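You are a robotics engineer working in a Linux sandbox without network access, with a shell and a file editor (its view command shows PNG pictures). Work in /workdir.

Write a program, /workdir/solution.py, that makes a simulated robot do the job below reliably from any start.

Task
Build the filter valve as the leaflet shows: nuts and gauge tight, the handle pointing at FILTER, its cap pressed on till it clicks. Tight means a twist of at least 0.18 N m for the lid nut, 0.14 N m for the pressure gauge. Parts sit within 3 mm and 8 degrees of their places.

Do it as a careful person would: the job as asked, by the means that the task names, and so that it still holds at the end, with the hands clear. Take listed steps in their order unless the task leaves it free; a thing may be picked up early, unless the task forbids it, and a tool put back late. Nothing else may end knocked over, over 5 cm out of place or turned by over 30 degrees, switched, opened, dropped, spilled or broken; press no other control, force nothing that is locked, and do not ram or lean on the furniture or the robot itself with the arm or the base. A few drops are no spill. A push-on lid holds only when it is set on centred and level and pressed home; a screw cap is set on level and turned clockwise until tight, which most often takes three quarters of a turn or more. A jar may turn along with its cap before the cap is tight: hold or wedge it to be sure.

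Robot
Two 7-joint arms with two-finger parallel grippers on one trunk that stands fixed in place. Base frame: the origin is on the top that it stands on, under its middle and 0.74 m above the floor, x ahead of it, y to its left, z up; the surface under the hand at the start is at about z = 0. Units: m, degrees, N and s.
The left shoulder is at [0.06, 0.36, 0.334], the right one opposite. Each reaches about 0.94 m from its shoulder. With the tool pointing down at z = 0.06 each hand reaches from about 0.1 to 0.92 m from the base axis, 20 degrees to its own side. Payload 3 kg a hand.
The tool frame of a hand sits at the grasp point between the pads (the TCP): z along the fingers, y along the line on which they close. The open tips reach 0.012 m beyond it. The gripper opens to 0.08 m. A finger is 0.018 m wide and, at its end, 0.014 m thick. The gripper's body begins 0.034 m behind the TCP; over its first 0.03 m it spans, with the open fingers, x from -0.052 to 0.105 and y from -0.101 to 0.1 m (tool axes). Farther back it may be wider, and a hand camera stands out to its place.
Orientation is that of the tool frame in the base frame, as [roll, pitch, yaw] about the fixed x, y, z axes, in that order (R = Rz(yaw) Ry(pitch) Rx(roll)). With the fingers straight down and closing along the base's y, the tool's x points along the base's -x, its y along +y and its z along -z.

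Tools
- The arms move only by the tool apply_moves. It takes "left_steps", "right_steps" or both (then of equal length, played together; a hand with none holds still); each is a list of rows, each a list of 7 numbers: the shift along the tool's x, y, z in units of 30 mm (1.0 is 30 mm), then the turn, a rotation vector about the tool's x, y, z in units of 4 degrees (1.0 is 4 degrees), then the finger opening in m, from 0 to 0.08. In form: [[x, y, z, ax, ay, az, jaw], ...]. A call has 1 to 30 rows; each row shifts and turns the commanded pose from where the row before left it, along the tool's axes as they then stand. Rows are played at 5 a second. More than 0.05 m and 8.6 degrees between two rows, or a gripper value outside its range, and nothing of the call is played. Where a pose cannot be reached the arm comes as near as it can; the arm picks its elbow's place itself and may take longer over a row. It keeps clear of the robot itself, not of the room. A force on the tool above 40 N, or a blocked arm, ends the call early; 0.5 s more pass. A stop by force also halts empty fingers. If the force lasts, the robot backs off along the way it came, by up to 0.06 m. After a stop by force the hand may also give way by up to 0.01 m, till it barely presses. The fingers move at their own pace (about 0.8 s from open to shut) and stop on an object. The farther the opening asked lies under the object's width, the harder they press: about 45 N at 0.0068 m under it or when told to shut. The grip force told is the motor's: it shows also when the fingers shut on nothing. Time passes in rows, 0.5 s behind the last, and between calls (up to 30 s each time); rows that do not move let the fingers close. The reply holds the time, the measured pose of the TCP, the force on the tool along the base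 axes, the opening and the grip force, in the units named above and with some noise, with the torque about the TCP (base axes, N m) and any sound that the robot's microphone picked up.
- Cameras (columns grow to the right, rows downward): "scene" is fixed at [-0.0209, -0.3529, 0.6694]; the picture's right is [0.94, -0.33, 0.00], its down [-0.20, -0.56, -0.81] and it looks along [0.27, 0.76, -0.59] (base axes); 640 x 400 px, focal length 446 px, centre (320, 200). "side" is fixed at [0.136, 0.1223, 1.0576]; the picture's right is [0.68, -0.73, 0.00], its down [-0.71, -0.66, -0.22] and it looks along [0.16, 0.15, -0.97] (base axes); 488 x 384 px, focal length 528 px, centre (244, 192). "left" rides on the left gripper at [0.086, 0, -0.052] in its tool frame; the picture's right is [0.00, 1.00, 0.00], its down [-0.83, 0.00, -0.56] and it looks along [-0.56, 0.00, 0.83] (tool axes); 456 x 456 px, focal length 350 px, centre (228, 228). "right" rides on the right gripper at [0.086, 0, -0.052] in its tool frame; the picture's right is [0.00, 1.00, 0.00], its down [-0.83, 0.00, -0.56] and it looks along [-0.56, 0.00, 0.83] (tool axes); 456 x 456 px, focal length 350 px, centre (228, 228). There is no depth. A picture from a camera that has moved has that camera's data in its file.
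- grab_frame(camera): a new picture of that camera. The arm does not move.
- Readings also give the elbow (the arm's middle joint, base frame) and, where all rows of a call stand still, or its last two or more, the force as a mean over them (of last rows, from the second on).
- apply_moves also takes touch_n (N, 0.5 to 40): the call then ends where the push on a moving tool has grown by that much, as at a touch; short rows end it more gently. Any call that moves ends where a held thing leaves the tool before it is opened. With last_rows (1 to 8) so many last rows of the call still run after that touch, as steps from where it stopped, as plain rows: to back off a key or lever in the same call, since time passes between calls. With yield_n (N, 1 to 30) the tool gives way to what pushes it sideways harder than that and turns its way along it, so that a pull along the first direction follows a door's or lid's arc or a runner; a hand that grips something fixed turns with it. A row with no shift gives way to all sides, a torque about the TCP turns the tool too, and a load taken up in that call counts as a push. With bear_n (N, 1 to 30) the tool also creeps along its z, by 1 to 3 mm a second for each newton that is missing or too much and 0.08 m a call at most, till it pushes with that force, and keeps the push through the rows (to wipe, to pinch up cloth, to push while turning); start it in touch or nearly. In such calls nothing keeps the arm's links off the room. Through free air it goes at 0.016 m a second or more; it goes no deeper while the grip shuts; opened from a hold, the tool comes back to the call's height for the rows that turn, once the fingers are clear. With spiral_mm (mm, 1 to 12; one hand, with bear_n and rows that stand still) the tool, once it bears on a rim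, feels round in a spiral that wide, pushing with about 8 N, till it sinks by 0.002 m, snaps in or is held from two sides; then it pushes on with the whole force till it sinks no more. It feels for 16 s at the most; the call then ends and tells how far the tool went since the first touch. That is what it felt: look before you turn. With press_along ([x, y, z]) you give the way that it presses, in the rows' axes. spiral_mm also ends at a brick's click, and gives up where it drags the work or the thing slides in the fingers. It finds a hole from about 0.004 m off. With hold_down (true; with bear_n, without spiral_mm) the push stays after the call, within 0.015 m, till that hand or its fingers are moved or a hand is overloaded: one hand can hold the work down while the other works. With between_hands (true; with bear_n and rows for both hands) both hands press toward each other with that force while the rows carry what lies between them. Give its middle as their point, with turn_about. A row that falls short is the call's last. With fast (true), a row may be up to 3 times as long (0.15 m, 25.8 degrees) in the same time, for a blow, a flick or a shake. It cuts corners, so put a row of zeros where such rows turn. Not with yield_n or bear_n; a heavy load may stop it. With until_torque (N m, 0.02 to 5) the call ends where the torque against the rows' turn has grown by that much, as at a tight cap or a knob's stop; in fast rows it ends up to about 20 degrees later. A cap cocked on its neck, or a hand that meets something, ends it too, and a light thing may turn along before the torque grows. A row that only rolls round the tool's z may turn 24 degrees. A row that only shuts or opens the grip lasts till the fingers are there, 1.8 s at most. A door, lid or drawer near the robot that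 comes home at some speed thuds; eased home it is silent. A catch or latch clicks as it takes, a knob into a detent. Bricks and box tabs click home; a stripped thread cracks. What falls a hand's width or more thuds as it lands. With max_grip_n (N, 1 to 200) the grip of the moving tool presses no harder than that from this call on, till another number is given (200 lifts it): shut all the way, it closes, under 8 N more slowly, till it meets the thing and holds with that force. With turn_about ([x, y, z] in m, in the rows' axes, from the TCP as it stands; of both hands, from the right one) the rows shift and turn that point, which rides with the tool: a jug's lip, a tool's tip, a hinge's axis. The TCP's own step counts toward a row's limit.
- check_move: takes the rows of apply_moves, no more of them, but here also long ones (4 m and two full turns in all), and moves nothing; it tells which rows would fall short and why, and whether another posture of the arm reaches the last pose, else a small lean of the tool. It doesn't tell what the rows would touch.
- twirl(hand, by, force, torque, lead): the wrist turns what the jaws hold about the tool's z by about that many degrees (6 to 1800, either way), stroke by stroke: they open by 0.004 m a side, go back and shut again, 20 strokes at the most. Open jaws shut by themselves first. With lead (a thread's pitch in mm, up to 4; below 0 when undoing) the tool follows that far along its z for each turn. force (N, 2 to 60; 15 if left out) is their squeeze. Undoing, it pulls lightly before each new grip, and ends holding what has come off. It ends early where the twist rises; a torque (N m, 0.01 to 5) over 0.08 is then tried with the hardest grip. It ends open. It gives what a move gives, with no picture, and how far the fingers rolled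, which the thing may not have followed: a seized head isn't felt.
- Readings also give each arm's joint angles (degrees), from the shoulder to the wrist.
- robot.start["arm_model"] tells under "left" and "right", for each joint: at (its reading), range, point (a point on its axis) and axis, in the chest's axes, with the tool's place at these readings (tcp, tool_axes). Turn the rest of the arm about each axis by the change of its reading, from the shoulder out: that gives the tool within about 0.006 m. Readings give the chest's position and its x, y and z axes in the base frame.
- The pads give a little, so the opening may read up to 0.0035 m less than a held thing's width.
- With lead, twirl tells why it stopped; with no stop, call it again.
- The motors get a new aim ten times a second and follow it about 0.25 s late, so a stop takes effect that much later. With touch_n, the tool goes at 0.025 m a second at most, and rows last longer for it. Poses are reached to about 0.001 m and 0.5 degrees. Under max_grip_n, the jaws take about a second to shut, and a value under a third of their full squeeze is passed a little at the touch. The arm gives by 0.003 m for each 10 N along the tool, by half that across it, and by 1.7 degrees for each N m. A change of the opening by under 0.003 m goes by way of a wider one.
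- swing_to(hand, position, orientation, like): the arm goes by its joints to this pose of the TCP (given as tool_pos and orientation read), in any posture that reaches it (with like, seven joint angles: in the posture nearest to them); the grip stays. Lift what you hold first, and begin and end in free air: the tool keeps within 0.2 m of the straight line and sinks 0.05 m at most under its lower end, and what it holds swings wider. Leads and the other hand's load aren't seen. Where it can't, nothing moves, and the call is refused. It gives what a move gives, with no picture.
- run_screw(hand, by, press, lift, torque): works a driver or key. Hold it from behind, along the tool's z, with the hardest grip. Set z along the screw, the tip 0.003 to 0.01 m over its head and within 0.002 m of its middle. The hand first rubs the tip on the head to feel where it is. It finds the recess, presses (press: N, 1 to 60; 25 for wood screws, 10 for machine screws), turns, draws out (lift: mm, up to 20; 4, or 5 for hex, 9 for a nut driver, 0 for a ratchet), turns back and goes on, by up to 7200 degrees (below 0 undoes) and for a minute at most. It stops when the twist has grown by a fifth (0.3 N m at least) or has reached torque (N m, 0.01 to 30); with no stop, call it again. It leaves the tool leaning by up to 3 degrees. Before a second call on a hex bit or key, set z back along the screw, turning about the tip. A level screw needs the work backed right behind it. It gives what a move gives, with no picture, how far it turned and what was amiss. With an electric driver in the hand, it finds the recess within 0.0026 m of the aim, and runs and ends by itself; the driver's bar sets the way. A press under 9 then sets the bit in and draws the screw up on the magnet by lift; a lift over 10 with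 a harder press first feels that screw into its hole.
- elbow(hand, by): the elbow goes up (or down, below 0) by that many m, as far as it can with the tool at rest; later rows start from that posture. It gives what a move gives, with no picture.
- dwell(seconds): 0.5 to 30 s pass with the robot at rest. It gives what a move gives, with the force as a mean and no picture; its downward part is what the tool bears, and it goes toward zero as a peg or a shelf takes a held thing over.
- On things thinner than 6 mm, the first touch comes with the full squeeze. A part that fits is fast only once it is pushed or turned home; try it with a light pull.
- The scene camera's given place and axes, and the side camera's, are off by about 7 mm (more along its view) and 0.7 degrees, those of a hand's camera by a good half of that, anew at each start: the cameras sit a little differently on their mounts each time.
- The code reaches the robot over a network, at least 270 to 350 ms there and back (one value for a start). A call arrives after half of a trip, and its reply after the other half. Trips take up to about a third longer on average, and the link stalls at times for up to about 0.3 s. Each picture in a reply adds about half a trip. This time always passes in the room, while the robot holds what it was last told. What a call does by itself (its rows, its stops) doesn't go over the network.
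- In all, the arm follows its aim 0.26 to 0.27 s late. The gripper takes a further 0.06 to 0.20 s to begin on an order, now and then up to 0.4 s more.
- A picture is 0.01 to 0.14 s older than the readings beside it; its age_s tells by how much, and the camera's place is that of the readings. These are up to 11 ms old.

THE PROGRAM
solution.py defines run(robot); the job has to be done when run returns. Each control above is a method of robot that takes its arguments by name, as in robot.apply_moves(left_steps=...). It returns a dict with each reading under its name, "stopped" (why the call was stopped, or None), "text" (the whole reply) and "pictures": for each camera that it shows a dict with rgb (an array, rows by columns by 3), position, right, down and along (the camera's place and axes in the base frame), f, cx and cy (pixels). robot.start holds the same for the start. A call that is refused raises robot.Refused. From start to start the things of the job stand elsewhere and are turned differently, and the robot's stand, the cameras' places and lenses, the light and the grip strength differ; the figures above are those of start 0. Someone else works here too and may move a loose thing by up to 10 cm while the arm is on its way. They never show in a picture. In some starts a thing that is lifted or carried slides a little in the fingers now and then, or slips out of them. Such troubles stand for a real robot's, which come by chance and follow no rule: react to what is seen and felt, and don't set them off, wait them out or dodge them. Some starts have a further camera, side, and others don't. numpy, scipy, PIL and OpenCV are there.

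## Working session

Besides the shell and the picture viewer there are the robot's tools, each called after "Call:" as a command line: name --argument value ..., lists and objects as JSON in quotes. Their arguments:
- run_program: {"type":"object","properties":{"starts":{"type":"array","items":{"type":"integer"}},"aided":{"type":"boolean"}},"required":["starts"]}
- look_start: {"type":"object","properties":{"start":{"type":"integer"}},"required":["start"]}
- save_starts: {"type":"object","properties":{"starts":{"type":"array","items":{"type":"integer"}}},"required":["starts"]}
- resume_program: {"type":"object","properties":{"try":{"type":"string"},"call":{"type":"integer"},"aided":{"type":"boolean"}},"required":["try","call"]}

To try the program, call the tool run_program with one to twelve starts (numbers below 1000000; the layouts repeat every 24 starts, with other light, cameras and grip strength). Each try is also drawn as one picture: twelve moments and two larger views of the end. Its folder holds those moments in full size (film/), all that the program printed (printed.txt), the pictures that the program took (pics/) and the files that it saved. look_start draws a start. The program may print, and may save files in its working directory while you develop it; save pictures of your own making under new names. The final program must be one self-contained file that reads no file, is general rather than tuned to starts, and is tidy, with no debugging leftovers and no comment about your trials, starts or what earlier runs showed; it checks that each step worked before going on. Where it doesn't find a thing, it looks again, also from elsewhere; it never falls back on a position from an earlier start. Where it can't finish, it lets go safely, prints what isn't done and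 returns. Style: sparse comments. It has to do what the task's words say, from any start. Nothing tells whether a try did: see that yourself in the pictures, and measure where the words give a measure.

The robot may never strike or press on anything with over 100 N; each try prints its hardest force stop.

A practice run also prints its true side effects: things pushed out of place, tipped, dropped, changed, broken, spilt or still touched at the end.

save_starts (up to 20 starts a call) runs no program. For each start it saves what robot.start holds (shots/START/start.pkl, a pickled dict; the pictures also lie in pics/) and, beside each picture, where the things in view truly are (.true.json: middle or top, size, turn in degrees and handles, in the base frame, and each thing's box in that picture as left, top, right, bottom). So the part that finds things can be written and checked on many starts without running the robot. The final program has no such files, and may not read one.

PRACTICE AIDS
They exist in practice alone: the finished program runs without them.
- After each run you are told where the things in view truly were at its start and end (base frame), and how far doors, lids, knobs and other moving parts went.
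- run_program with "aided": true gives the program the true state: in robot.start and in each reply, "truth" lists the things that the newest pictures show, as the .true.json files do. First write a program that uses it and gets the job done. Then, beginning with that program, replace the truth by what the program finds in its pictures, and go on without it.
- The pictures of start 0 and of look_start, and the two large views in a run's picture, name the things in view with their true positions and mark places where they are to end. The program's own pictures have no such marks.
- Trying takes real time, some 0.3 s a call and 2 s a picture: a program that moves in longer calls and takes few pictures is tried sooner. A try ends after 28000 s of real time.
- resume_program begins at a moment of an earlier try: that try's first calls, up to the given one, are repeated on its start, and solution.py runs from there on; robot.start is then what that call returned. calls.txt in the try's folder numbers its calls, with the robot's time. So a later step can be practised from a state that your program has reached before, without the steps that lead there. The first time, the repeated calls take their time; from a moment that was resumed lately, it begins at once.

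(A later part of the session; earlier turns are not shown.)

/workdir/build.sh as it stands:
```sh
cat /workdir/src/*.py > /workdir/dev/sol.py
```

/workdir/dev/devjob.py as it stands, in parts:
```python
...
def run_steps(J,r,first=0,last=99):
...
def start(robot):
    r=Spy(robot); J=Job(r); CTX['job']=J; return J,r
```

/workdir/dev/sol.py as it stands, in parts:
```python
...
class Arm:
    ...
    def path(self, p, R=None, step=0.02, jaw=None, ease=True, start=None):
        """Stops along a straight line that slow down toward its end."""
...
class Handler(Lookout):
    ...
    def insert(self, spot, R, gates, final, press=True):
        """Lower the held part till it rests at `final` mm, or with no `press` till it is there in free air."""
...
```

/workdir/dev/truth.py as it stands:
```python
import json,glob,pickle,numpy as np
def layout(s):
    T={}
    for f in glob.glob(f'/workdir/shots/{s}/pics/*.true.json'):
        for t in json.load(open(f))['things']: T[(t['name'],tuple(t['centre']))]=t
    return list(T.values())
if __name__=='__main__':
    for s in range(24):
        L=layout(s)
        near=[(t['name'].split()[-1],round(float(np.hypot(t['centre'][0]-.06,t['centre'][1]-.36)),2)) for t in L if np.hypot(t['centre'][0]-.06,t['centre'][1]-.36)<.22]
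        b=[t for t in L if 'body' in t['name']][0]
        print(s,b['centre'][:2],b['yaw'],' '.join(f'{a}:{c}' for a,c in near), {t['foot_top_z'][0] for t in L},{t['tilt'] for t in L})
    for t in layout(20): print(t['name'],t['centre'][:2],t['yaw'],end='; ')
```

```bash
cd /workdir; cat src/50_look.py src/55_hands.py
```

```text
# ---------------------------------------------------------------- keeping track of the table

LOOKOUTS = np.array([(0.12, 0.7), (0.4, 0.72), (0.42, 0.42), (0.42, 0.12), (0.4, -0.18), (0.16, -0.14), (0.17, 0.12)])
SECOND_LOOKOUTS = np.array([(0.3, -0.35), (0.3, -0.05), (0.5, 0.27), (0.3, 0.27), (0.3, 0.56), (0.5, 0.57),
                            (0.3, 0.9), (0.0, 0.6)])
PARKED = np.array([-50.0, -35, 0, 125, 0, 90, -45])
ALL_YAWS = np.arange(0, 360, 10)


class Lookout:
    def __init__(self, robot):
        state = dict(robot.start)
        self.room = Room()
        self.arm, self.helper = (Arm(robot, hand, state, self.room) for hand in ("left", "right"))
        self.arm.other, self.helper.other = self.helper, self.arm
        self.body, self.middle, self.fitted = None, None, {}
        self.held, self.hold, self.looks = None, None, None

    def loose(self, kind=None):
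        return [part for part in self.room.parts if part is not self.body and kind in (None, part.kind)]

    def wanted(self):
        """How many parts of each kind should still be lying on the table."""
        used = [kind for kind, _ in self.fitted.values()] + ["body"] + ([self.held.kind] if self.held else [])
        return {kind: count - used.count(kind) for kind, count in COUNTS.items()}

    def view(self, target, distance, yaws, leans):
        """Take a picture of a place from the handiest of the given directions."""
        options = [([(target - R @ (CAMERA_AT + distance * CAMERA_ALONG), R)], 0.4 * rank)
                   for rank, lean in enumerate(leans) for R in tool_axes(yaws, lean)]
        self.arm.approach(options, self.arm.gap, floor=0.03)
        self.arm.move(*self.arm.aim)
        return self.arm.shot()

    def overviews(self, places, height=0.43):
        for x, y in places:
            try:
                yield self.view(np.array([x, y, 0.0]), height, ALL_YAWS[::2], (-34, -24, -14))
            except OutOfReach:
                continue

    def map_obstacles(self, shots):
        self.room.set_heights(obstacle_heights(shots, self.room.parts, self.room.grid, self.room.CELL))

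    def survey(self):
        """Find the body, calibrate the hand camera on it, then find the other parts and the obstacles."""
        shots, seen = [], []
        for places in (LOOKOUTS, SECOND_LOOKOUTS):
            new = list(self.overviews(places))
            shots, seen = shots + new, seen + [part for shot in new for part in sightings(shot, ("body", "lid"))]
            self.map_obstacles(shots)
            if any(self.calibrate(part) for part in choose(seen, {"body": 2, "lid": 1}) if part.kind == "body"):
                break
        else:
            raise Trouble("the valve body was not found")
        self.room.parts, self.middle = [self.body], self.body.p
        self.take_stock(shots)
        ends = [end(self.room.parts, key=lambda part: part.p[1]).p[:2] for end in (min, max)]
        new = list(self.overviews([xy for xy in ends if not LOOKOUTS[:, 1].min() - 0.05 < xy[1] < LOOKOUTS[:, 1].max() + 0.05]))
        self.take_stock(new)
        self.map_obstacles(shots + new)

    def calibrate(self, body):
        """Correct the hand camera's given place from several views of the body; tells whether they fit."""
        shots = []
        for yaw, lean, distance, aside in ((180, -34, 0.26, 0), (180, 0, 0.21, 0.05), (270, 0, 0.21, -0.05),
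                                           (0, 0, 0.21, 0.05), (90, 0, 0.21, -0.05)):
            yaws = yaw + np.arange(-30, 31, 15) if shots else ALL_YAWS[::2]
            try:
                shots.append(self.view(body.at(z=60) + aside * unit(yaw + 90), distance, yaws, (lean, lean - 10)))
            except OutOfReach:
                continue
            if len(shots) == 1:
                settle(shots[0], body, 0.11)
        quality = len(shots) > 2 and fit(shots, body, body.freedom, calibrate=True,
                                         reaches=(12, 10, 8, 6, 4, 3, 2, 1.5, 1.2, 1.2))
        note("calibrated", self.arm.mount, body.p, body.yaw, quality)
        if quality > 0.55:
            self.body = body
            return True
        self.arm.mount[:] = 0
        return False

    def take_stock(self, shots):
        """Bring the list of loose parts up to date; those far from the rest are likely a neighbour's."""
        wanted, seen = self.wanted(), []
        for shot in shots:
            for part in self.loose():
                if shot.shows(part.p + part.shape.radius * unit(ALL_YAWS[::4]), [self.body]).all():
                    part.score = min(part.score, 0.3)
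            seen += sightings(shot, [kind for kind in wanted if wanted[kind]])
        for part in seen:
            part.score /= 1 + (np.linalg.norm(part.p - self.middle) / 0.7) ** 8
        self.room.parts = choose(self.loose() + seen, wanted, [self.body])

    def find(self, kind, *last_seen):
        """Look for a missing part round where it was last seen, then over the whole table."""
        near = [p[:2] + offset for offset in ((0, 0), (0.06, 0.1), (-0.06, -0.1)) for p in last_seen]
        for shot in self.overviews(near + [*LOOKOUTS, *SECOND_LOOKOUTS]):
            self.take_stock([shot])
            note("looked for", kind, [(p.p[:2].round(3).tolist(), round(p.score, 2)) for p in self.loose(kind)])
            if len(self.loose(kind)) == self.wanted()[kind]:
                return
        raise Missing(f"the {kind} was not found")

    def find_body(self):
        place = self.body.p, self.body.R
        for shot in self.overviews([place[0][:2] + offset for offset in ((0, 0), (0, 0.08), (0, -0.08), (-0.08, 0))], 0.4):
            quality = settle(shot, self.body, 0.12, [self.held_in(shot)] if self.held else [])
            note("looked for the body", self.body.p, self.body.yaw, quality)
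            if quality > 0.45:
                return
            self.body.p, self.body.R = place
        raise Missing("the valve body was not found")

    def held_in(self, shot):
        """The held part, set to where the hand had it in this picture."""
        p, R = shot.tool
        self.held.p, self.held.R = p + R @ self.hold[0], R @ self.hold[1]
        return self.held

    def measure_body(self, shot):
        """Match the body near where it was, and farther off if that does not fit well."""
        body, others = self.body, [self.held_in(shot)] if self.held else []
        place, best = (body.p, body.R), (0.0, body.p, body.R)
        for span, step, swing in ((0.003, 0.001, 2), (0.015, 0.0015, 16)):
            body.p, body.R = place
            search(shot, body, square(span, step), turn(2, np.arange(-swing, swing + 1, 1000 * step)), others)
            best = max(best, (fit([shot], body, body.freedom, others), body.p, body.R), key=lambda match: match[0])
            if best[0] > 0.62:
                break
        quality, body.p, body.R = best
        note("body", (body.p - place[0])[:2] * 1000, wrap(body.yaw - heading(place[1][:, 0])), quality)
        if quality < 0.42:
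            body.p, body.R = place
            raise BodyMoved("the body is not where it was")

    def seen_height(self, shot, kind, at, span=8):
        """The height at which a part shows on its place of the body, and the quality of that match."""
        part = Part(kind, (0, 0), self.body.yaw)
        part.p = self.body.at(*at)
        turns = turn(2, np.arange(0, 360, 30 if kind == "spring" else 360))
        search(shot, part, np.arange(-span, span + 0.1, 0.5)[:, None] * [0, 0, 0.001], turns)
        quality = fit([shot], part, [2, 5] if kind in PERIODS else [2])
        note("seen", kind, "at", 1000 * part.p[2], "for", float(at[2]), wrap(part.yaw - self.body.yaw), quality)
        return 1000 * part.p[2], quality


# ---------------------------------------------------------------- picking and placing

# In mm: width between the pads, height of the TCP and of the pads' contact over the foot, lowest fingertip height.
GRASPS = {"gasket": (22, 18.6, 11.5, 6.2), "rotor": (10.5, 88, 85, 70), "seat": (34.6, 13.4, 4.5, 1.2),
          "spring": (29.4, 15, 10, 1.2), "lid": (49, 55, 49, 30), "nut": (24.6, 15, 9, 1.2), "gauge": (42, 26, 21, 8),
          "collar": (42.6, 13.4, 4.5, 1.2), "handle": (30, 15, 10, 1.2), "cap": (24.6, 13.4, 6.5, 1.2)}
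PLAY = 0.012
KEYED = ("gasket", "rotor", "lid", "handle")


class Handler(Lookout):
    def grasp_options(self, part, back):
        """Grasps of a loose part; tilted ones are for places that the upright hand cannot reach."""
        width, height, contact, lowest = np.array(GRASPS[part.kind]) / 1000
        yaws = part.yaw + np.array([90, 270]) if part.kind in ("rotor", "handle") else np.arange(0, 360, 15)
        onward = np.zeros(len(yaws))
        if part.kind in ("lid", "handle"):
            there = self.body.at(z=200)
            slacks = [self.arm.kin.slack(self.arm.kin.postures(there, R)).min(1).max(initial=0)
                      for R in tool_axes(yaws - part.yaw + self.body.yaw)]
            onward = 3 * np.clip(1 - np.array(slacks) / 30, 0, 1) ** 2
        options = []
        for lean in (0, -10, 10, -20, 20, -30, 30):
            for roll in (0, -8, 8, -15, 15, -22, 22) if part.kind == "handle" else (0,):
                drop = -(finger_points(width + PLAY) @ tool_axes(0, lean, roll).T)[:, 2].min()
                for R, later in zip(tool_axes(yaws, lean, roll), onward):
                    p = part.p + [0, 0, contact] - (height - contact) * R[:, 2]
                    p[2] = max(p[2], lowest + drop)
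                    options.append((descent(p, R, back), np.hypot(lean, roll) / 14 + 3 if lean or roll else later))
        return options

    def pick(self, part):
        arm, width = self.arm, GRASPS[part.kind][0] / 1000
        back = 0.035 if part.kind == "rotor" else 0.06
        p, R = arm.approach(self.grasp_options(part, back), width + PLAY, skip=[part])[1]
        arm.grip(0.08)
        before = part.p, part.yaw
        quality = settle(arm.shot(), part, 0.009, [self.body])
        note("located", part.kind, part.p, part.yaw, quality, "moved", (part.p - before[0])[:2] * 1000,
             wrap(part.yaw - before[1], PERIODS.get(part.kind, 1)), "tilt", np.degrees(np.arccos(-R[2, 2])))
        if quality < 0.35:
            self.room.parts.remove(part)
            self.find(part.kind, before[0])
            raise Trouble(f"the {part.kind} had been moved")
        spin = wrap(part.yaw - before[1], PERIODS[part.kind]) if part.kind in ("rotor", "handle") else 0.0
        if abs(spin) > 10:
            raise Trouble(f"the {part.kind} had been turned")
        p, R = part.p + turn(2, spin) @ (p - before[0]), turn(2, spin) @ R
        arm.move(p - 0.03 * R[:, 2], R, jaw=width + PLAY)
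        if arm.line(p - (arm.pose[0] - arm.aim[0]) * [1, 1, 0], step=0.005, touch_n=5):
            raise Trouble("the fingers met something")
        place, axes = arm.pose
        arm.grip(0.0)
        note("gripped", arm.gap * 1000, arm.read("gripper_force"), arm.read("ft_force"))
        if not -0.004 < arm.gap - width < 0.003:
            raise Trouble(f"the fingers did not close on the {part.kind} as they should")
        offset = axes.T @ (part.p - place)
        offset[1] -= (offset + axes[2] * GRASPS[part.kind][2] / 1000)[1]
        self.carry(part, offset, axes.T @ part.R)
        self.learn_hold(arm.shot())
        arm.draw_back(back)

    def carry(self, part, offset, axes):
        self.held, self.hold = part, (offset, axes)
        self.room.parts.remove(part)
        self.arm.load, self.arm.upward = offset + part.shape.footprint @ axes.T, axes[:, 2]

    def take(self, kind):
        """Get a part of this kind upright into the hand."""
        if not self.loose(kind):
            self.find(kind)
        *nearer, last = sorted(self.loose(kind), key=lambda part: np.linalg.norm(part.p - self.body.p))
        for part in nearer:
            try:
                self.pick(part)
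                break
            except OutOfReach:
                continue
        else:
            self.pick(last)
        if self.hold[1][2, 2] > -0.999:
            part = self.held
            self.set_aside()
            self.pick(part)
            if self.hold[1][2, 2] > -0.999:
                raise Trouble(f"the {kind} cannot be taken upright")

    def set_aside(self):
        """Put the held part down where the upright hand can take it."""
        arm, part = self.arm, self.held
        spots = self.room.grid[::3, ::3].reshape(-1, 3)
        reach = np.linalg.norm((spots - arm.kin.shoulder)[:, :2], axis=1)
        spots = spots[(reach > 0.32) & (reach < 0.6) & (spots[:, 0] > 0.2)]
        room = np.minimum(self.room.clearance(spots + [0, 0, 0.004]) - part.shape.radius,
                          self.room.clearance(spots + [0, 0, 0.05]) - 0.08)
        spots, room = spots[room > 0.01], room[room > 0.01]
        cost = 3 * np.clip(1 - room / 0.05, 0, 2) ** 2 + np.linalg.norm(spots - arm.pose[0], axis=1)
        options = [(descent(self.tool_for(spots[k], R), R, 0.05), cost[k]) for k in np.argsort(cost)[:12]
                   for R in turn(2, ALL_YAWS[::2]) @ self.hold[1].T]
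        if not options:
            raise OutOfReach("no free place on the table")
        arm.approach(options, arm.gap + PLAY, floor=-0.002)
        self.put_down()

    def put_down(self):
        """Lower the held part on to the table and let go of it."""
        arm, part = self.arm, self.held
        for height, step, touch in ((0.006, 0.008, 5), (-0.002, 0.001, 3)):
            drop = self.foot_height() / 1000 - height
            if drop > 0.001 and arm.line(arm.aim[0] - [0, 0, drop], step=step, ease=step > 0.001, touch_n=touch):
                break
        note("put down", self.foot_height())
        p, R = arm.pose
        part.p, part.R = (p + R @ self.hold[0]) * [1, 1, 0], turn(2, heading((R @ self.hold[1])[:, 0]))
        self.room.parts.append(part)
        self.let_go(0.05)

    def let_go(self, rise):
        arm = self.arm
        arm.grip(min(arm.gap + PLAY, 0.08))
        self.held, arm.load = None, np.zeros((0, 3))
        arm.draw_back(rise)

    def seen_hold(self, shot, hold, span=0.0):
        """How the part shows between the fingers, matched from `hold` on; and the quality of the match."""
        part, (p, R) = self.held, shot.tool
        part.p, part.R = p + R @ hold[0], R @ hold[1]
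        level = part.R @ turn(2, heading(part.R.T @ R[:, 1]) - 90)
        if span:
            tilts = [part.R.T @ from_rotvec(angle * R[:, 1]) @ part.R for angle in np.arange(-12, 13, 2)]
            search(shot, part, square(span, 0.0006, R.T[::2]), tilts, pivot=GRASPS[part.kind][2] / 1000)
        if part.kind in PERIODS:
            spins = np.arange(-180, 180, 15) if part.kind == "spring" else np.arange(-15, 16, 1.5) * bool(span)
            search(shot, part, square(0.0006, 0.0006, R.T[::2]), turn(2, np.unique(spins)))
        quality = fit([shot], part, [0, 1, 2, 4] + [5] * (part.kind in PERIODS), frame=level)
        return (R.T @ (part.p - p), R.T @ part.R), quality

    def learn_hold(self, shot):
        """Remember how the part shows in the fingers while it still stands on the table."""
        self.looks = seen, quality = self.seen_hold(shot, self.hold)
        if self.held.kind in PERIODS:
            self.hold = self.hold[0], self.hold[1] @ turn(2, heading((self.hold[1].T @ seen[1])[:, 0]))
        note("hold", self.held.kind, self.hold[0] * 1000, "seen", (seen[0] - self.hold[0]) * 1000, rotvec(seen[1] @ self.hold[1].T).round(1), quality)

    def check_hold(self, shot):
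        """Follow the part if it has slid in the fingers."""
        before, usual = self.looks
        seen, quality = self.seen_hold(shot, before)
        if quality < 0.9 * usual:
            seen, quality = max((seen, quality), self.seen_hold(shot, before, 0.006), key=lambda match: match[1])
        shift, twist = seen[0] - before[0], seen[1] @ before[1].T
        note("slid", self.held.kind, shift * 1000, rotvec(twist).round(1), quality, usual)
        if quality < 0.5 * usual:
            raise Trouble(f"the {self.held.kind} does not sit in the fingers as it should")
        if np.linalg.norm(shift) < 0.0007 and abs(rotvec(twist)[1]) < 1.5:
            shift, twist = 0.0, from_rotvec(rotvec(twist) * [0, 0, 1])
        self.hold, self.looks = (self.hold[0] + shift, twist @ self.hold[1]), (seen, usual)

    def tool_for(self, foot, R):
        return foot - R @ self.hold[0]

    def foot_height(self):
        p, R = self.arm.pose
        return 1000 * (p + R @ self.hold[0])[2]

    def level(self, R):
        """The tool's axes nearest to R in which the held part is upright and turned like the body."""
        axes = R @ self.hold[1]
        yaw = heading((axes[:, 0] + np.cross(axes[:, 1], [0, 0, 1])))
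        if self.held.kind in KEYED:
            yaw += wrap(self.body.yaw - yaw, PERIODS[self.held.kind])
        return turn(2, yaw) @ self.hold[1].T

    def bring(self, spot, entry, final, sweep=0):
        """Hover with the held part over a spot of the body, turned like the body; returns the tool's axes."""
        arm, body, kind = self.arm, self.body, self.held.kind
        yaws = body.yaw + np.arange(0, 360, PERIODS[kind]) if kind in KEYED else ALL_YAWS
        options = [(stroke_poses(self.tool_for(body.at(*spot, final), R), R, (entry - final + 22) / 1000, sweep), 0.0)
                   for R in turn(2, yaws) @ self.hold[1].T]
        R = arm.approach(options, arm.gap + PLAY, skip=[body] * (not sweep))[0][1]
        arm.move(*arm.aim)
        shot = arm.shot()
        self.check_hold(shot)
        self.measure_body(shot)
        return self.level(R)

    def lower(self, spot, R, gates, final, press):
        """Lower the held part over `spot`, slowly at the heights where it has to enter; tells whether it touched."""
        arm, lag = self.arm, np.zeros(3)
        stages = [(gates[0] + 12, 3), (gates[0] + 4, 2)]
        for gate in gates:
            stages += [(gate + 3, 3), (gate - 3, 1)]
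        stages += [(final + 2.5, 3), (final - 3, 1)] if press else [(final, 3)]
        for z, step in stages:
            if self.foot_height() < z + 2:
                continue
            goal = self.tool_for(self.body.at(*spot, z), R)
            stopped = arm.line(goal - lag, R, step=step / 1000, ease=False, touch_n=8)
            note("  down", float(z), self.foot_height(), ((arm.pose[0] - goal) * 1000)[:2].round(1), arm.read("ft_force"), bool(stopped))
            if stopped:
                self.check_grip()
                return True
            lag = 0.5 * (arm.pose[0] - arm.aim[0]) * [1, 1, 0]
        return False

    def check_grip(self):
        if self.arm.gap < GRASPS[self.held.kind][0] / 1000 - 0.005:
            raise Trouble(f"the {self.held.kind} slipped out of the fingers")

    def bear(self, R, angles=(0, 0, 0, 0), **how):
        """Bear on the held part, turning it by the given angles; tells whether it sank."""
        arm, before = self.arm, self.foot_height()
        foot = arm.aim[0] + arm.aim[1] @ self.hold[0]
        stops = [(self.tool_for(foot, axes), axes, arm.jaw) for axes in turn(2, angles) @ R]
        arm.call("apply_moves", **arm.rows(stops), **how)
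        arm.aim = arm.pose
        note("  bore", str(how), float(angles[-1]), before, self.foot_height(), (arm.pose[0] + arm.pose[1] @ self.hold[0] - foot)[:2] * 1000, rotvec(arm.pose[1] @ R.T).round(1), arm.read("ft_force"))
        return self.foot_height() < before - 1.2

    def coax(self, R, centred):
        """Get a stuck part to sink: by giving way, by turning it to and fro, or by feeling round for the hole."""
        if self.bear(R, bear_n=8, yield_n=2):
            return True
        if centred:
            for first, last in ((0, 3), (3, -3), (-3, 7), (7, -7), (-7, 0)):
                if self.bear(R, np.linspace(first, last, abs(last - first) + 1), bear_n=3):
                    return True
        return self.bear(R, (0, 0), bear_n=8, spiral_mm=3)

    def insert(self, spot, R, gates, final, press=True):
        """Lower the held part till it rests at `final` mm, or with no `press` till it is there in free air."""
        arm, kind = self.arm, self.held.kind
        for _ in range(4):
            touched = self.lower(spot, R, gates, final, press)
            if press and not touched:
                raise Trouble(f"the {kind} met nothing where it should rest")
            if self.foot_height() > final + 1.5:
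                if not self.coax(R, kind in ("gasket", "lid", "handle") and self.foot_height() < gates[0] - 4):
                    break
                p, axes = arm.pose
                self.body.p = self.body.p + (p + axes @ self.hold[0] - self.body.at(*spot)) * [1, 1, 0]
                R = turn(2, rotvec(axes @ R.T)[2]) @ R
            if self.foot_height() < final + 1.5:
                return R
        raise Trouble(f"the {kind} did not go into its place")

    def record(self, name, kind, at):
        self.fitted[name] = kind, at
        self.body.shape = Assembly(self.fitted.values())

    def stand_off(self, height):
        """Let go, rise till the TCP is `height` mm over the table and take a picture."""
        self.let_go(height / 1000 - self.arm.aim[0][2])
        self.arm.grip(0.08)
        return self.arm.shot()


def stroke_poses(p, R, back, sweep):
    """Down to a place, and there clockwise through `sweep` degrees."""
    return [(p + [0, 0, back], R)] + [(p, turn(2, -angle) @ R) for angle in np.arange(0, sweep + 1, 30)]
```

```bash
cd /workdir; cat src/60_job.py; cat dev/devjob.py; cat dev/kfake.py
```

```text
# ---------------------------------------------------------------- the job

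AXIS, STEM_TOP, STUD_TOP = (0, 0), 149.5, 82
# name: kind, heights at which it has to enter, height where the hand leaves it, height where it ends (mm)
STACK = {"gasket": ("gasket", [66], 44, 44), "rotor": ("rotor", [66], 49, 49),
         "lower seat": ("seat", [STEM_TOP - 5], 108, 73), "spring": ("spring", [STEM_TOP - 5], 108, 81),
         "upper seat": ("seat", [STEM_TOP - 5], 108, 100), "lid": ("lid", [104, 76], 60, 60),
         "collar": ("collar", [STEM_TOP - 5], 116, 116), "handle": ("handle", [STEM_TOP - 5], 124, 124)}
# name: kind, place, top of its stud, height where it ends (mm), torque to tighten it to (N m)
THREADS = {**{f"nut {k + 1}": ("nut", stud, STUD_TOP, 74, 0.3) for k, stud in enumerate(STUDS)},
           "gauge": ("gauge", POST, 68.5, 61.5, 0.25)}
# Where the right hand can hold the body: place and width (mm), and what is tightened meanwhile.
HOLDS = {"post": ((*POST, 50), 21.6, ("nut 3", "nut 4")), "port": ((0, 85, 31), 49, ("nut 1", "nut 2", "gauge"))}
PITCH, SWEEP, TRIES = 1.25, 90, 6


class Job(Handler):
    def __init__(self, robot):
        super().__init__(robot)
        self.steadied = None

    def reach(self, places, arm=None):
        return np.linalg.norm((places - (arm or self.arm).kin.shoulder)[..., :2], axis=-1)

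    def park_helper(self):
        helper = self.helper
        if self.steadied:
            helper.grip(min(helper.gap + PLAY, 0.08))
            self.steadied = None
            helper.draw_back(0.06)
        if abs(helper.q - PARKED).max() > 25 and not helper.travel(PARKED):
            raise OutOfReach("the right arm cannot be parked")

    def begin(self):
        for arm in (self.arm, self.helper):
            p = arm.aim[0]
            arm.move([min(p[0], 0.5), p[1], max(p[2], 0.36)], step=0.04, ease=False, jaw=0.08)
        self.park_helper()
        self.survey()

    # ------------------------------------------------------------ moving and holding the body

    def body_grips(self):
        """Ways to grip the body, as tool poses in its frame, and their width: by the rim, or by the lid's tower."""
        if "lid" in self.fitted:
            return [(np.array([0, 0, 0.119]), R) for R in tool_axes(ALL_YAWS[::2])], 0.049
        return [(0.0575 * unit(side) + [0, 0, 0.066], tool_axes(side + way)) for side in (0, 90, 180, 270)
                for way in (90, -90)], 0.005

    def body_ways(self, places, yaws, lifts):
        """Clear ways for the body to the roomiest and nearest of the given poses, as lists of its poses."""
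        body, foot = self.body, self.body.shape.footprint
        outline = places[:, None] + foot @ turn(2, yaws).transpose(0, 2, 1)
        room = self.room.clearance(outline + [0, 0, 0.004], [body]).min(1)
        above = self.room.clearance(places[:, None] + 0.18 * unit(ALL_YAWS[::3]) + [0, 0, 0.122], self.room.parts).min(1)
        cost = (3 * np.clip(1 - room / 0.05, 0, 1) ** 2 + np.clip(1 - above / 0.03, 0, 2) ** 2
                + 2 * np.linalg.norm(places - body.p, axis=1) + abs(wrap(yaws - body.yaw)) / 400)
        ways, base = [], self.arm.kin.shoulder * [1, 1, 0]
        for k in [k for k in np.argsort(cost) if room[k] > 0.012 and above[k] > 0.004][:60]:
            short = wrap(yaws[k] - body.yaw)
            for spin in [short] + [short - 360 * np.sign(short)] * int(abs(short) > 120):
                share = np.linspace(0, 1, int(max(np.linalg.norm(places[k] - body.p) / 0.015, abs(spin) / 7)) + 2)
                swept = wrap(heading(places[k] - base) - heading(body.p - base))
                radii = self.reach(body.p) + share * (self.reach(places[k]) - self.reach(body.p))
                middles = base + radii[:, None] * unit(heading(body.p - base) + share * swept)
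                axes = turn(2, body.yaw + share * spin)
                for lift in lifts:
                    gaps = self.room.clearance(middles[:, None] + foot @ axes.transpose(0, 2, 1) + [0, 0, lift], [body])
                    if gaps.min() > min(0.007, gaps[0].min() - 0.001):
                        ways.append((list(zip(middles + [0, 0, lift], axes)), cost[k] + 10 * lift))
                        break
            if len(ways) >= 5:
                break
        return ways

    def move_body(self, places, yaws):
        """Carry the body to one of the given poses; while its lid is loose it is only slid."""
        arm, body = self.arm, self.body
        self.park_helper()
        loose_lid = "lid" in self.fitted and sum(kind == "nut" for kind, _ in self.fitted.values()) < 3
        grips, width = self.body_grips()
        options, ways = [], {}
        for way, cost in self.body_ways(places, yaws, (0.0,) if loose_lid else (0.008, 0.024, 0.04)):
            for at, axes in grips:
                onward = [way[int(k)] for k in np.linspace(0, len(way) - 1, 6).round()]
                poses = (descent(body.p + body.R @ at, body.R @ axes, 0.05) + [(p + R @ at, R @ axes) for p, R in onward])
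                options.append((poses, cost))
                ways[id(poses)] = way, at, axes
        if not options:
            raise OutOfReach("no free place for the valve")
        way, at, axes = ways[id(arm.approach(options, width + PLAY, skip=[body]))]
        arm.grip(0.08)
        self.measure_body(arm.shot())
        p, R = body.p + body.R @ at, body.R @ axes
        arm.move(p + [0, 0, 0.03], R, jaw=width + PLAY + 0.004)
        if arm.line(p, step=0.005, touch_n=5):
            raise Trouble("the fingers met something")
        arm.grip(0.0)
        note("gripped the body", arm.gap * 1000, "goal", way[-1][0], heading(way[-1][1][:, 0]))
        if not -0.004 < arm.gap - width < 0.003:
            raise Trouble("the fingers did not close on the body as they should")
        self.carry(body, -axes.T @ at, axes.T)
        arm.move(p + [0, 0, way[0][0][2]], step=0.006)
        note("lifted", arm.read("ft_force"), arm.read("moment"))
        if arm.play([(p + R @ at, R @ axes, 0.0) for p, R in way + way[-1:]]):
            raise Trouble("the valve was stopped on its way")
        self.put_down()
        arm.grip(0.08)
        self.measure_body(arm.shot())

    def free_places(self, nearest, farthest=0.6):
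        places = self.room.grid[::2, ::2].reshape(-1, 3)
        return places[(self.reach(places) > nearest) & (self.reach(places) < farthest) & (places[:, 0] > 0.22)]

    def make_room(self):
        """Shift the body if it stands too near the arm, or too near something tall for the hand to turn the nuts."""
        body = self.body
        cramped = "lid" in self.fitted and not all(self.arm.plans(self.turning_options(name), 0.036)
                                                   for name in THREADS if name != "gauge")
        if cramped or self.reach(body.p) < 0.29:
            places = self.free_places(max(0.37, min(self.reach(body.p) + 0.02, 0.4)) if cramped else 0.33)
            places = places[np.linalg.norm(places - body.p, axis=1) < 0.2]
            turns = (0, -20, 20, -40, 40)
            self.move_body(np.repeat(places, len(turns), 0), body.yaw + np.tile(turns, len(places)))

    def steady(self, name):
        """Have the right hand hold the body, after setting it where both arms reach it."""
        if self.steadied == name:
            return
        self.park_helper()
        helper, body, (at, width, _) = self.helper, self.body, HOLDS[name]

        def suits(places, yaws, slack):
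            toward = helper.kin.shoulder - places
            askew = wrap(yaws + heading(at) - np.degrees(np.arctan2(toward[..., 1], toward[..., 0])))
            return ((abs(askew) < 16 + 400 * slack) & (self.reach(places) > 0.395 - slack)
                    & (abs(self.reach(places, helper) - 0.58) < 0.13 + slack))

        if not suits(body.p, body.yaw, 0.02):
            places = self.free_places(0.36)
            places, yaws = np.repeat(places, 24, 0), np.tile(np.arange(0, 360, 15), len(places))
            self.move_body(*(a[suits(places, yaws, 0.0)] for a in (places, yaws)))
        options = [(descent(body.at(*at), tool_axes(body.yaw + heading(at), lean), 0.06), abs(lean - 28) / 10)
                   for lean in (10, 16, 20, 24, 28, 32, 36)]
        p, R = helper.approach(options, (width + 16) / 1000)[1]
        helper.grip((width + 16) / 1000)
        self.steadied = name
        helper.move(p - 0.03 * R[:, 2])
        if helper.line(p, step=0.005, touch_n=5):
            raise Trouble("the right hand met something")
        helper.grip(0.0, 25)
        note("steadied", helper.gap * 1000, helper.read("ft_force"), helper.q)
        if not -0.004 < helper.gap - width / 1000 < 0.003:
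            raise BodyMoved("the right hand did not close on the body as it should")

    # ------------------------------------------------------------ the steps

    def stack(self, name):
        """Fit a part on the valve's axis."""
        kind, gates, left_at, ends_at = STACK[name]
        if not self.held:
            self.take(kind)
        R = self.bring(AXIS, 1000 * self.body.shape.height, left_at)
        self.insert(AXIS, R, gates, left_at, left_at == ends_at)
        shot = self.stand_off(max(1000 * self.body.shape.height, ends_at + 1000 * SHAPES[kind].height) + 25)
        self.record(name, kind, (*AXIS, ends_at))
        self.measure_body(shot)
        self.seen_height(shot, kind, (*AXIS, ends_at))

    def turning_options(self, name):
        kind, spot, _, seat, _ = THREADS[name]
        p = self.body.at(*spot, seat + GRASPS[kind][1])
        return [(stroke_poses(p, R, 0.03, SWEEP), 0.0) for R in tool_axes(ALL_YAWS)]

    def stroke(self, p, R, torque, force=25):
        """One clockwise stroke with the part gripped; tells whether it met the torque."""
        stopped = self.arm.play([(p, R @ turn(2, angle), 0.0) for angle in range(15, SWEEP + 1, 15)],
                                until_torque=torque, max_grip_n=force)
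        note("  stroke", rotvec(R.T @ self.arm.pose[1])[2], self.arm.read("ft_force"), self.arm.read("moment"), self.arm.gap * 1000, str(stopped))
        return bool(stopped)

    def regrip(self, p, R, width, force=25):
        """Open, turn back to the start of a stroke and close again."""
        angle, opening = rotvec(R.T @ self.arm.aim[1])[2], width / 1000 + 0.008
        back = [(p, R @ turn(2, a), opening) for a in np.linspace(angle, 0, int(abs(angle) / 23) + 2)]
        if self.arm.play(back + [(p, R, opening), (p, R, 0.0)], max_grip_n=force):
            raise Trouble("the fingers met something")

    def start_thread(self, name):
        """Set a nut or the gauge on its stud and screw it most of the way down."""
        kind, spot, top, seat, _ = THREADS[name]
        if not self.held:
            self.take(kind)
        R = self.bring(spot, top, seat, SWEEP)
        R = self.insert(spot, R, [top], top - 3.2)
        rest = self.foot_height()
        p, R = self.body.at(*spot, rest + GRASPS[kind][1]), tool_axes(heading(R[:, 0]))
        self.regrip(p, R, GRASPS[kind][0])
        strokes = int((rest - seat - 0.9) / PITCH * 360 / SWEEP)
        for count in range(strokes):
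            if count:
                p = p - [0, 0, PITCH * SWEEP / 360e3]
                self.regrip(p, R, GRASPS[kind][0])
            if self.stroke(p, R, 0.09):
                break
        shot = self.stand_off(STEM_TOP - 15)
        self.measure_body(shot)
        height, quality = self.seen_height(shot, kind, (*spot, seat + 1))
        self.record(name, kind, (*spot, seat + 1))

    def tighten(self, name):
        kind, spot, _, seat, torque = THREADS[name]
        arm, (width, height, _, _) = self.arm, GRASPS[kind]
        self.steady(next(hold for hold in HOLDS if name in HOLDS[hold][2]))
        R = arm.approach(self.turning_options(name), width / 1000 + PLAY, skip=[])[0][1]
        arm.grip(0.08)
        self.measure_body(arm.shot())
        p = self.body.at(*spot, seat + height + 0.5)
        arm.move(p + [0, 0, 0.025], jaw=width / 1000 + PLAY)
        if arm.line(p - (arm.pose[0] - arm.aim[0]) * [1, 1, 0], step=0.005, touch_n=5):
            raise Trouble("the fingers met something")
        p = arm.aim[0]
        arm.grip(0.0, 25)
        for _ in range(24):
            if self.stroke(p, R, 0.1):
                break
            self.regrip(p, R, width)
        else:
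            raise Trouble(f"the {kind} does not come tight")
        self.final_turn(p, R, name)
        self.record(name, kind, (*spot, seat))
        shot = self.stand_off(STEM_TOP - 15)
        self.measure_body(shot)
        self.seen_height(shot, kind, (*spot, seat))

    def final_turn(self, p, R, name):
        kind, spot, _, seat, torque = THREADS[name]
        arm = self.arm
        self.regrip(p, R, GRASPS[kind][0], 200)
        for angle in range(4, 61, 4):
            arm.play([(p, R @ turn(2, angle), 0.0)] * 4)
            note("  tighten", angle, rotvec(R.T @ arm.pose[1])[2], arm.read("ft_force"), arm.read("moment"), arm.gap * 1000, arm.read("gripper_force"))
            if abs(arm.read("moment")[2]) > 0.42:
                break

    def press_cap(self):
        if not self.held:
            self.take("cap")
        arm = self.arm
        R = self.bring(AXIS, STEM_TOP, 142)
        self.lower(AXIS, R, [STEM_TOP], 139, 4)
        p = arm.aim[0]
        for k in range(1, 14):
            stopped = arm.play([(p - [0, 0, k / 1000], R, 0.0)] * 3, max_grip_n=200)
            note("  press", k, self.foot_height(), arm.read("ft_force"), str(stopped))
            if arm.read("ft_force")[2] > 30:
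                break
        shot = self.stand_off(190)
        self.seen_height(shot, "cap", (*AXIS, 142))

    # ------------------------------------------------------------ running the steps

    def back_out(self):
        """After a mishap: draw the hand clear, and notice whether the part is still in it."""
        arm, part = self.arm, self.held
        arm.aim = arm.pose
        arm.play([(*arm.aim, arm.jaw)] * 3)
        lost = part and arm.gap < (0.003 if part is self.body else GRASPS[part.kind][0] / 1000 - 0.005)
        if part is self.body and not lost:
            return self.put_down()
        if lost:
            self.held, arm.load = None, np.zeros((0, 3))
        if not self.held:
            arm.grip(min(arm.gap + PLAY, 0.08))
        p, R = arm.aim
        near = self.body and np.linalg.norm((p - self.body.p)[:2]) < 0.13
        clear = (self.body.shape.height if near else 0.05) + 0.02 + (self.hold[0][2] if self.held else 0.012)
        if p[2] < clear:
            arm.line(p - min(clear - p[2], 0.12) * R[:, 2], step=0.005)
        if not self.held:
            arm.grip(0.08)
        if lost and part is self.body:
            part.p, part.R = (p + R @ self.hold[0]) * [1, 1, 0], turn(2, heading((R @ self.hold[1])[:, 0]))
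            self.room.parts.append(part)
            self.find_body()
        elif lost:
            self.find(part.kind, p, part.p)

    def recover(self, trouble, attempt):
        self.back_out()
        self.park_helper()
        if self.held and (attempt % 2 or isinstance(trouble, BodyMoved)):
            self.set_aside()
        if isinstance(trouble, BodyMoved):
            self.find_body()

    def attempt(self, step, *names):
        trouble = None
        for attempt in range(TRIES):
            try:
                if trouble:
                    self.recover(trouble, attempt - 1)
                return step(*names)
            except Missing:
                raise
            except Trouble as new:
                note("TROUBLE", step.__name__, *names, str(new))
                trouble = new
        raise trouble

    def steps(self):
        nuts = [name for name in THREADS if name != "gauge"]
        return ([("finding the parts", self.begin), ("placing the body", self.make_room)]
                + [(name, self.stack, name) for name in list(STACK)[:6]] + [("placing the body", self.make_room)]
                + [(name, self.start_thread, name) for name in nuts]
                + [(f"tightening {name}", self.tighten, name) for name in nuts[::-1]]
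                + [("gauge", self.start_thread, "gauge"), ("tightening the gauge", self.tighten, "gauge"),
                   ("letting go of the body", self.park_helper)]
                + [(name, self.stack, name) for name in ("collar", "handle")] + [("cap", self.press_cap)])


def note(*things):
    pass
import sys, time, pickle, numpy as np
import sol
from sol import *
LOG=open('log.txt','w',buffering=1); T0=time.time(); SHOTS=[]; CTX={}
def fmt(v):
    if isinstance(v,np.ndarray): return '['+' '.join(fmt(float(x)) for x in v.ravel())+']'
    if isinstance(v,(float,np.floating)): return '%.4f'%v if abs(v)<1 and CTX.get('fine') else '%.3g'%v if abs(v)<1 else '%.1f'%v
    if isinstance(v,str): return v[:110]
    return str(v)
def note(*a):
    r=CTX.get('robot'); print('#%d/%d'%(r.n,len(SHOTS)-1) if r else '',*map(fmt,a),file=LOG)
sol.note=note
class Spy:
    def __init__(s,robot): s.r=robot; s.n=0; s.truth=robot.start.get('truth'); s.start=robot.start; s.Refused=robot.Refused; CTX['robot']=s; s.calls=open('spy.txt','w',buffering=1); s.gap=.08
    def __getattr__(s,name):
        def f(**k):
            t=time.time()
            try: r=getattr(s.r,name)(**k)
            except s.r.Refused as e: print('REFUSED',name,e,k if name=='swing_to' else '',file=s.calls); note('refused',name,str(e)); raise
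            s.n+=1
            if r.get('truth'): s.truth=r['truth']
            s.gap=r.get('left_finger_gap',s.gap)
            if name=='grab_frame':
                p=dict(r['pictures'][k['camera']]); p.update(tag=str(s.n)+' '+sys._getframe(2).f_code.co_name,held=getattr(CTX['job'].held,'kind',None),truth=r.get('truth'),gap=s.gap,mount=CTX['job'].arm.mount.copy() if 'job' in CTX else None); SHOTS.append(p)
            extra={a:b for a,b in r.items() if not a.startswith(('right_','chest','left joints')) and a not in('text','truth','pictures','left_elbow','taken')}
            print(s.n,name,'%.1fs'%(time.time()-t),{a:(len(b) if a.endswith('steps') else b) for a,b in k.items() if a not in('position','orientation','like')},extra,file=s.calls)
            for a,b in extra.items():
                if not a.startswith(('left_','clock','stopped','every row','right joints')): note('   >>',a,b)
            return r
        return f
def save(): pickle.dump(SHOTS,open('shots.pkl','wb')); note('real time',time.time()-T0)
KIND={'filter valve body':'body','spider gasket':'gasket','valve rotor':'rotor','spring seat':'seat','valve spring':'spring','valve lid':'lid','thrust collar':'collar','valve handle':'handle','lid nut':'nut','stem cap':'cap','pressure gauge':'gauge'}
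OFF={'body':9.5,'lid':-3.5,'handle':-27.75}
def true_parts(truth):
    out=[]
    for t in truth:
        if t['name'] in KIND:
            k=KIND[t['name']]; p=Part(k,t['centre'],t['yaw']); p.p=p.at(0,OFF.get(k,0)); p.t=t; out.append(p)
    return out
def show_truth(*kinds):
    job=CTX['job']; T=true_parts(CTX['robot'].truth); b=[p for p in T if p.kind=='body']
    b=b[0] if b else job.body
    note('TRUE body',b.p[:2]*1000,b.yaw,'|',*[f"{p.kind} {fmt((b.R.T@(p.p-b.p)*1000)[:2].round())} z{p.t['foot_top_z'][0]*1000:.0f}-{p.t['foot_top_z'][1]*1000:.0f} y{wrap(p.yaw-b.yaw):.0f} t{p.t['tilt']};" for p in T if p.kind in kinds and np.linalg.norm(p.p-b.p)<.12])
import os,glob
def checkpoint(name,J):
    r=CTX['robot']; J.arm.robot=J.helper.robot=None
    pickle.dump((J,r.n,r.truth,0),open(f'ck_{name}.pkl','wb')); J.arm.robot=J.helper.robot=r; None
def restore(run,name,robot):
    J,n,truth,sol_=pickle.load(open(f'/workdir/runs/{run}/ck_{name}.pkl','rb'))
    r=Spy(robot); r.n=n; r.truth=robot.start.get('truth') or truth; J.arm.robot=J.helper.robot=r; CTX['job']=J; return J,r
def truth_line():
    """true places of what is on the body"""
    show_truth(*[k for k in COUNTS if k!='body'])
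def run_steps(J,r,first=0,last=99):
    import traceback
    try:
        for k,(label,step,*names) in enumerate(J.steps()):
            if k<first or k>last: continue
            note('=====',k,label,J.arm.state['clock'])
            J.attempt(step,*names)
            if r.truth and k: truth_line()
            checkpoint(str(k),J)
        note('DONE',J.arm.state['clock'])
    except Trouble as e: note('GAVE UP',str(e))
    except Exception: print(traceback.format_exc(),file=LOG)
    finally: save()
def start(robot):
    r=Spy(robot); J=Job(r); CTX['job']=J; return J,r
from fake import *
import sys
def make(n,verbose=False):
    r=Fake(n); J=Job(r); A=J.arm; A.state.update(r.st('right',PARK)); J.room.parts=true_parts(layout(n)); J.room.set_heights(true_heights(J.room,n))
    J.body=b=[p for p in J.room.parts if p.kind=='body'][0]; J.middle=b.p; out=[]; W=[0]
    def play(stops,arm,**k):
        q=arm.q[None]
        for p,R,j in stops: q,ok=arm.kin.follow(q,p,R,1)
        arm.state.update(r.st(arm.hand,q[0])); arm.aim,arm.jaw=stops[-1][:2],stops[-1][2]
        f=sys._getframe(2)
        if not arm.jaw and not arm.was:
            while f.f_code.co_name not in('pick','move_body','steady','start_thread','tighten'): f=f.f_back
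            w=f.f_locals.get('width',24.6); arm.shut=w/1000 if w>1 else w
        arm.state[arm.hand+"_finger_gap"]=arm.jaw or arm.shut; arm.was=not arm.jaw
    for a in(A,J.helper): a.shut=0; a.was=False; a.play=lambda s,a=a,**k:play(s,a); a.shot=lambda:None
    J.measure_body=J.check_hold=J.learn_hold=J.final_turn=lambda *a:None; J.seen_height=lambda s,k,at,*a:(at[2],.9); sol.settle=lambda *a:.9
    J.stroke=lambda *a,**k:True
    def lower(spot,R,gates,final,press):
        A.line(J.tool_for(b.at(*spot,final),R),R,ease=False); return bool(press)
    J.lower=lower
    def cap():
        J.take('cap'); R=J.bring(AXIS,STEM_TOP,142); lower(AXIS,R,0,142,1); J.stand_off(190)
    J.press_cap=cap
    sw=r.swing_to; stat=[]
    def swing_to(hand,position,orientation,like):
        if J.held:
            q=np.linspace(A.q,like,6); p,R=A.kin.tool(q); stat.append((np.degrees(np.arccos((R@A.upward)[:,2].clip(-1,1))).max(),p[:,2].max()))
        return sw(hand,position,orientation,like)
    r.swing_to=swing_to
    def note(*a):
        if a[0]=='gripped the body': out.append('MOVE%s %d'%(a[3][:2].round(2),a[4]))
        if a[0]=='located' and a[-1]>1: out.append('tilt%d'%round(a[-1]))
        if a[0]=='TROUBLE': out.append('!'+a[-1][:28])
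    sol.note=note
    return r,J,out,stat
if __name__=='__main__':
  sol.TRIES=2
  for n in map(int,sys.argv[1:]):
    r,J,out,stat=make(n); t0=time.time()
    for label,step,*names in J.steps()[1:]:
        stat.clear(); k=len(out)
        try: J.attempt(step,*names)
        except Trouble as e:
            out.append('FAILED '+label)
            if label in STACK or label=='cap': J.held=None; J.arm.load=np.zeros((0,3)); J.room.parts=[p for p in J.room.parts if p.kind!=label.split()[-1] or p is not J.loose(p.kind)[0]]; label!='cap' and J.record(label,STACK[label][0],(0,0,STACK[label][3]))
            else: break
        if stat: out.append('%s:%d/%d°/%d;'%(label.split()[-1][:3],len(stat),max(s[0] for s in stat),100*max(s[1] for s in stat)))
    print(n,J.middle[:2].round(2),*out,'swings',r.swings,'%.0fs'%(time.time()-t0),flush=True)
```

```bash
cd /workdir; sh build.sh; cat > solution.py <<'E'
import sys; sys.path.insert(0,'/workdir/dev')
from devjob import *
def run(robot):
    run_steps(*start(robot))
E
cd dev; cat fake.py; export OMP_NUM_THREADS=1; (python kfake.py 4 8 15 2 > /tmp/k1.txt 2>&1 &  python kfake.py 17 21 5 9 > /tmp/k2.txt 2>&1; wait); cat /tmp/k1.txt /tmp/k2.txt
```

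```text
import pickle, numpy as np, time
from sol import *
import sol
from truth import layout
KIND={'filter valve body':'body','spider gasket':'gasket','valve rotor':'rotor','spring seat':'seat','valve spring':'spring','valve lid':'lid','thrust collar':'collar','valve handle':'handle','lid nut':'nut','stem cap':'cap','pressure gauge':'gauge'}
OFF={'body':9.5,'lid':-3.5,'handle':-27.75}
def true_parts(truth):
    out=[]
    for t in truth:
        if t['name'] in KIND:
            k=KIND[t['name']]; p=Part(k,t['centre'],t['yaw']); p.p=p.at(0,OFF.get(k,0)); p.t=t; out.append(p)
    return out
class Fake:
    class Refused(Exception): pass
    def __init__(s,n):
        s.start=pickle.load(open(f'/workdir/shots/{n}/start.pkl','rb')); s.kin={h:Kinematics(s.start,h) for h in('left','right')}; s.swings=0
    def st(s,hand,q):
        p,R=s.kin[hand].tool(q)
        return {'stopped':None,f'{hand}_joint angles':list(q),f'{hand}_tool_pos':p,f'{hand}_orientation':Rotation.from_matrix(R).as_euler('xyz',degrees=True)}
    def swing_to(s,hand,position,orientation,like): s.swings+=1; return s.st(hand,np.array(like))
    def check_move(s,**k): return {'text':'ok'}
PARK=np.array([-50.0, -35, 0, 125, 0, 90, -45])
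def true_heights(room,n):
    """leaflet and cartons follow the table's shift"""
    L=layout(n); X,Y=room.grid[...,0],room.grid[...,1]; H=np.zeros(X.shape)
    c=[t for t in L if t['name'] not in KIND and ('leaflet' in t['name'] or 'carton' in t['name'])]
    body=[t for t in L if 'body' in t['name']][0]
    if c:
        t=c[0]; off={'filter valve leaflet':(.008,.375),'carton of backwash hose':(0,-.05),'carton of filter cartridges':(0,.76)}[t['name']]
        dx,dy=t['centre'][0]-off[0],t['centre'][1]-off[1]
    else: dx,dy=.655,0 if body['centre'][1]>.45 else -.3
    H=np.where(abs(Y-dy-.375)<.22,np.clip((X-dx+.09)*1.4,0,.27),0)
    for y,w in((-.05,.17),(.76,.145)): H=np.where((abs(Y-dy-y)<w)&(X>dx-.093),np.clip((X-dx+.09)*1.4,.125,.27),H)
    return H
4 [0.33 0.62] tilt10 gas:12/6°/14; tilt20 rot:16/4°/21; sea:8/10°/20; spr:3/2°/20; tilt20 sea:9/2°/19; lid:7/1°/24; 1:12/15°/15; 2:3/40°/24; 3:4/1°/14; 4:11/10°/13; MOVE[0.3  0.04] -29 MOVE[0.3  0.04] 165 gau:9/1°/12; col:5/36°/24; tilt8 han:9/3°/19; cap:9/6°/19; swings 215 44s
8 [0.38 0.59] gas:9/11°/14; tilt10 rot:14/11°/21; sea:4/45°/30; spr:4/2°/20; sea:3/1°/20; lid:2/7°/27; 1:7/10°/12; 2:9/2°/14; 3:5/1°/15; 4:5/3°/13; MOVE[0.44 0.23] -45 MOVE[0.44 0.23] 135 gau:5/1°/13; !no way for the arm to get th !no way for the arm to get th FAILED collar tilt15 han:10/4°/18; cap:9/6°/20; swings 161 25s
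15 [0.29 0.62] tilt10 gas:13/11°/14; rot:12/21°/22; sea:3/1°/20; !no way for the arm to get th !no way for the arm to get th FAILED spring sea:4/2°/20; lid:6/2°/24; 1:9/51°/38; 2:5/1°/14; 3:8/2°/13; 4:10/10°/12; MOVE[0.3  0.04] -45 MOVE[0.3  0.04] 165 gau:8/3°/13; col:9/8°/20; tilt18 han:4/41°/25; cap:9/8°/19; swings 190 32s
2 [0.37 0.28] gas:4/1°/13; rot:5/1°/21; tilt10 sea:6/9°/24; spr:6/12°/20; sea:3/52°/31; lid:7/2°/24; 1:7/7°/11; 2:13/8°/16; 3:4/1°/13; 4:6/1°/12; MOVE[0.38 0.12] -45 MOVE[0.38 0.12] 149 gau:4/1°/13; col:4/40°/25; !no way for the arm to get th !no way for the arm to get th FAILED handle !no way for the arm to get th !no way for the arm to get th FAILED cap swings 143 24s
17 [0.37 0.59] gas:7/14°/14; rot:8/3°/21; sea:8/10°/20; spr:9/10°/20; !no way for the arm to get th !no way for the arm to get th FAILED upper seat lid:5/2°/24; 1:10/7°/13; 2:6/1°/15; 3:9/5°/12; 4:6/1°/13; MOVE[0.44 0.23] -45 MOVE[0.36 0.09] 149 gau:7/1°/13; !no way for the arm to get th !no way for the arm to get th FAILED collar tilt22 han:9/4°/19; cap:9/7°/20; swings 180 37s
21 [0.36 0.68] gas:8/14°/14; tilt30 rot:14/1°/21; sea:3/1°/20; spr:8/9°/19; sea:4/35°/29; lid:2/10°/30; 1:2/0°/11; 2:6/1°/15; 3:4/2°/17; 4:8/1°/13; MOVE[0.34 0.07] -45 MOVE[0.34 0.07] 150 tilt20 gau:7/0°/12; col:3/1°/24; tilt18 han:9/5°/20; cap:10/2°/19; swings 174 28s
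5 [0.38 0.6 ] gas:10/18°/14; rot:12/24°/21; sea:9/10°/20; !no way for the arm to get th !no way for the arm to get th FAILED spring sea:4/2°/20; lid:5/1°/24; 1:2/1°/12; 2:11/5°/15; 3:6/3°/15; 4:11/10°/15; MOVE[0.44 0.23] -45 MOVE[0.44 0.23] 135 tilt30 gau:6/1°/13; tilt10 col:12/10°/19; han:5/1°/20; cap:9/8°/19; swings 191 27s
9 [0.38 0.27] gas:7/13°/13; rot:5/1°/21; sea:6/2°/20; spr:2/39°/22; !no way for the arm to get th !no way for the arm to get th FAILED upper seat lid:7/2°/24; 1:9/5°/12; 2:4/2°/22; 3:7/1°/15; 4:6/1°/11; MOVE[0.34 0.07] -45 MOVE[0.34 0.07] 149 gau:4/2°/13; col:2/0°/24; !no way for the arm to get th !no way for the arm to get th FAILED handle !no way for the arm to get th !no way for the arm to get th FAILED cap swings 122 22s
```

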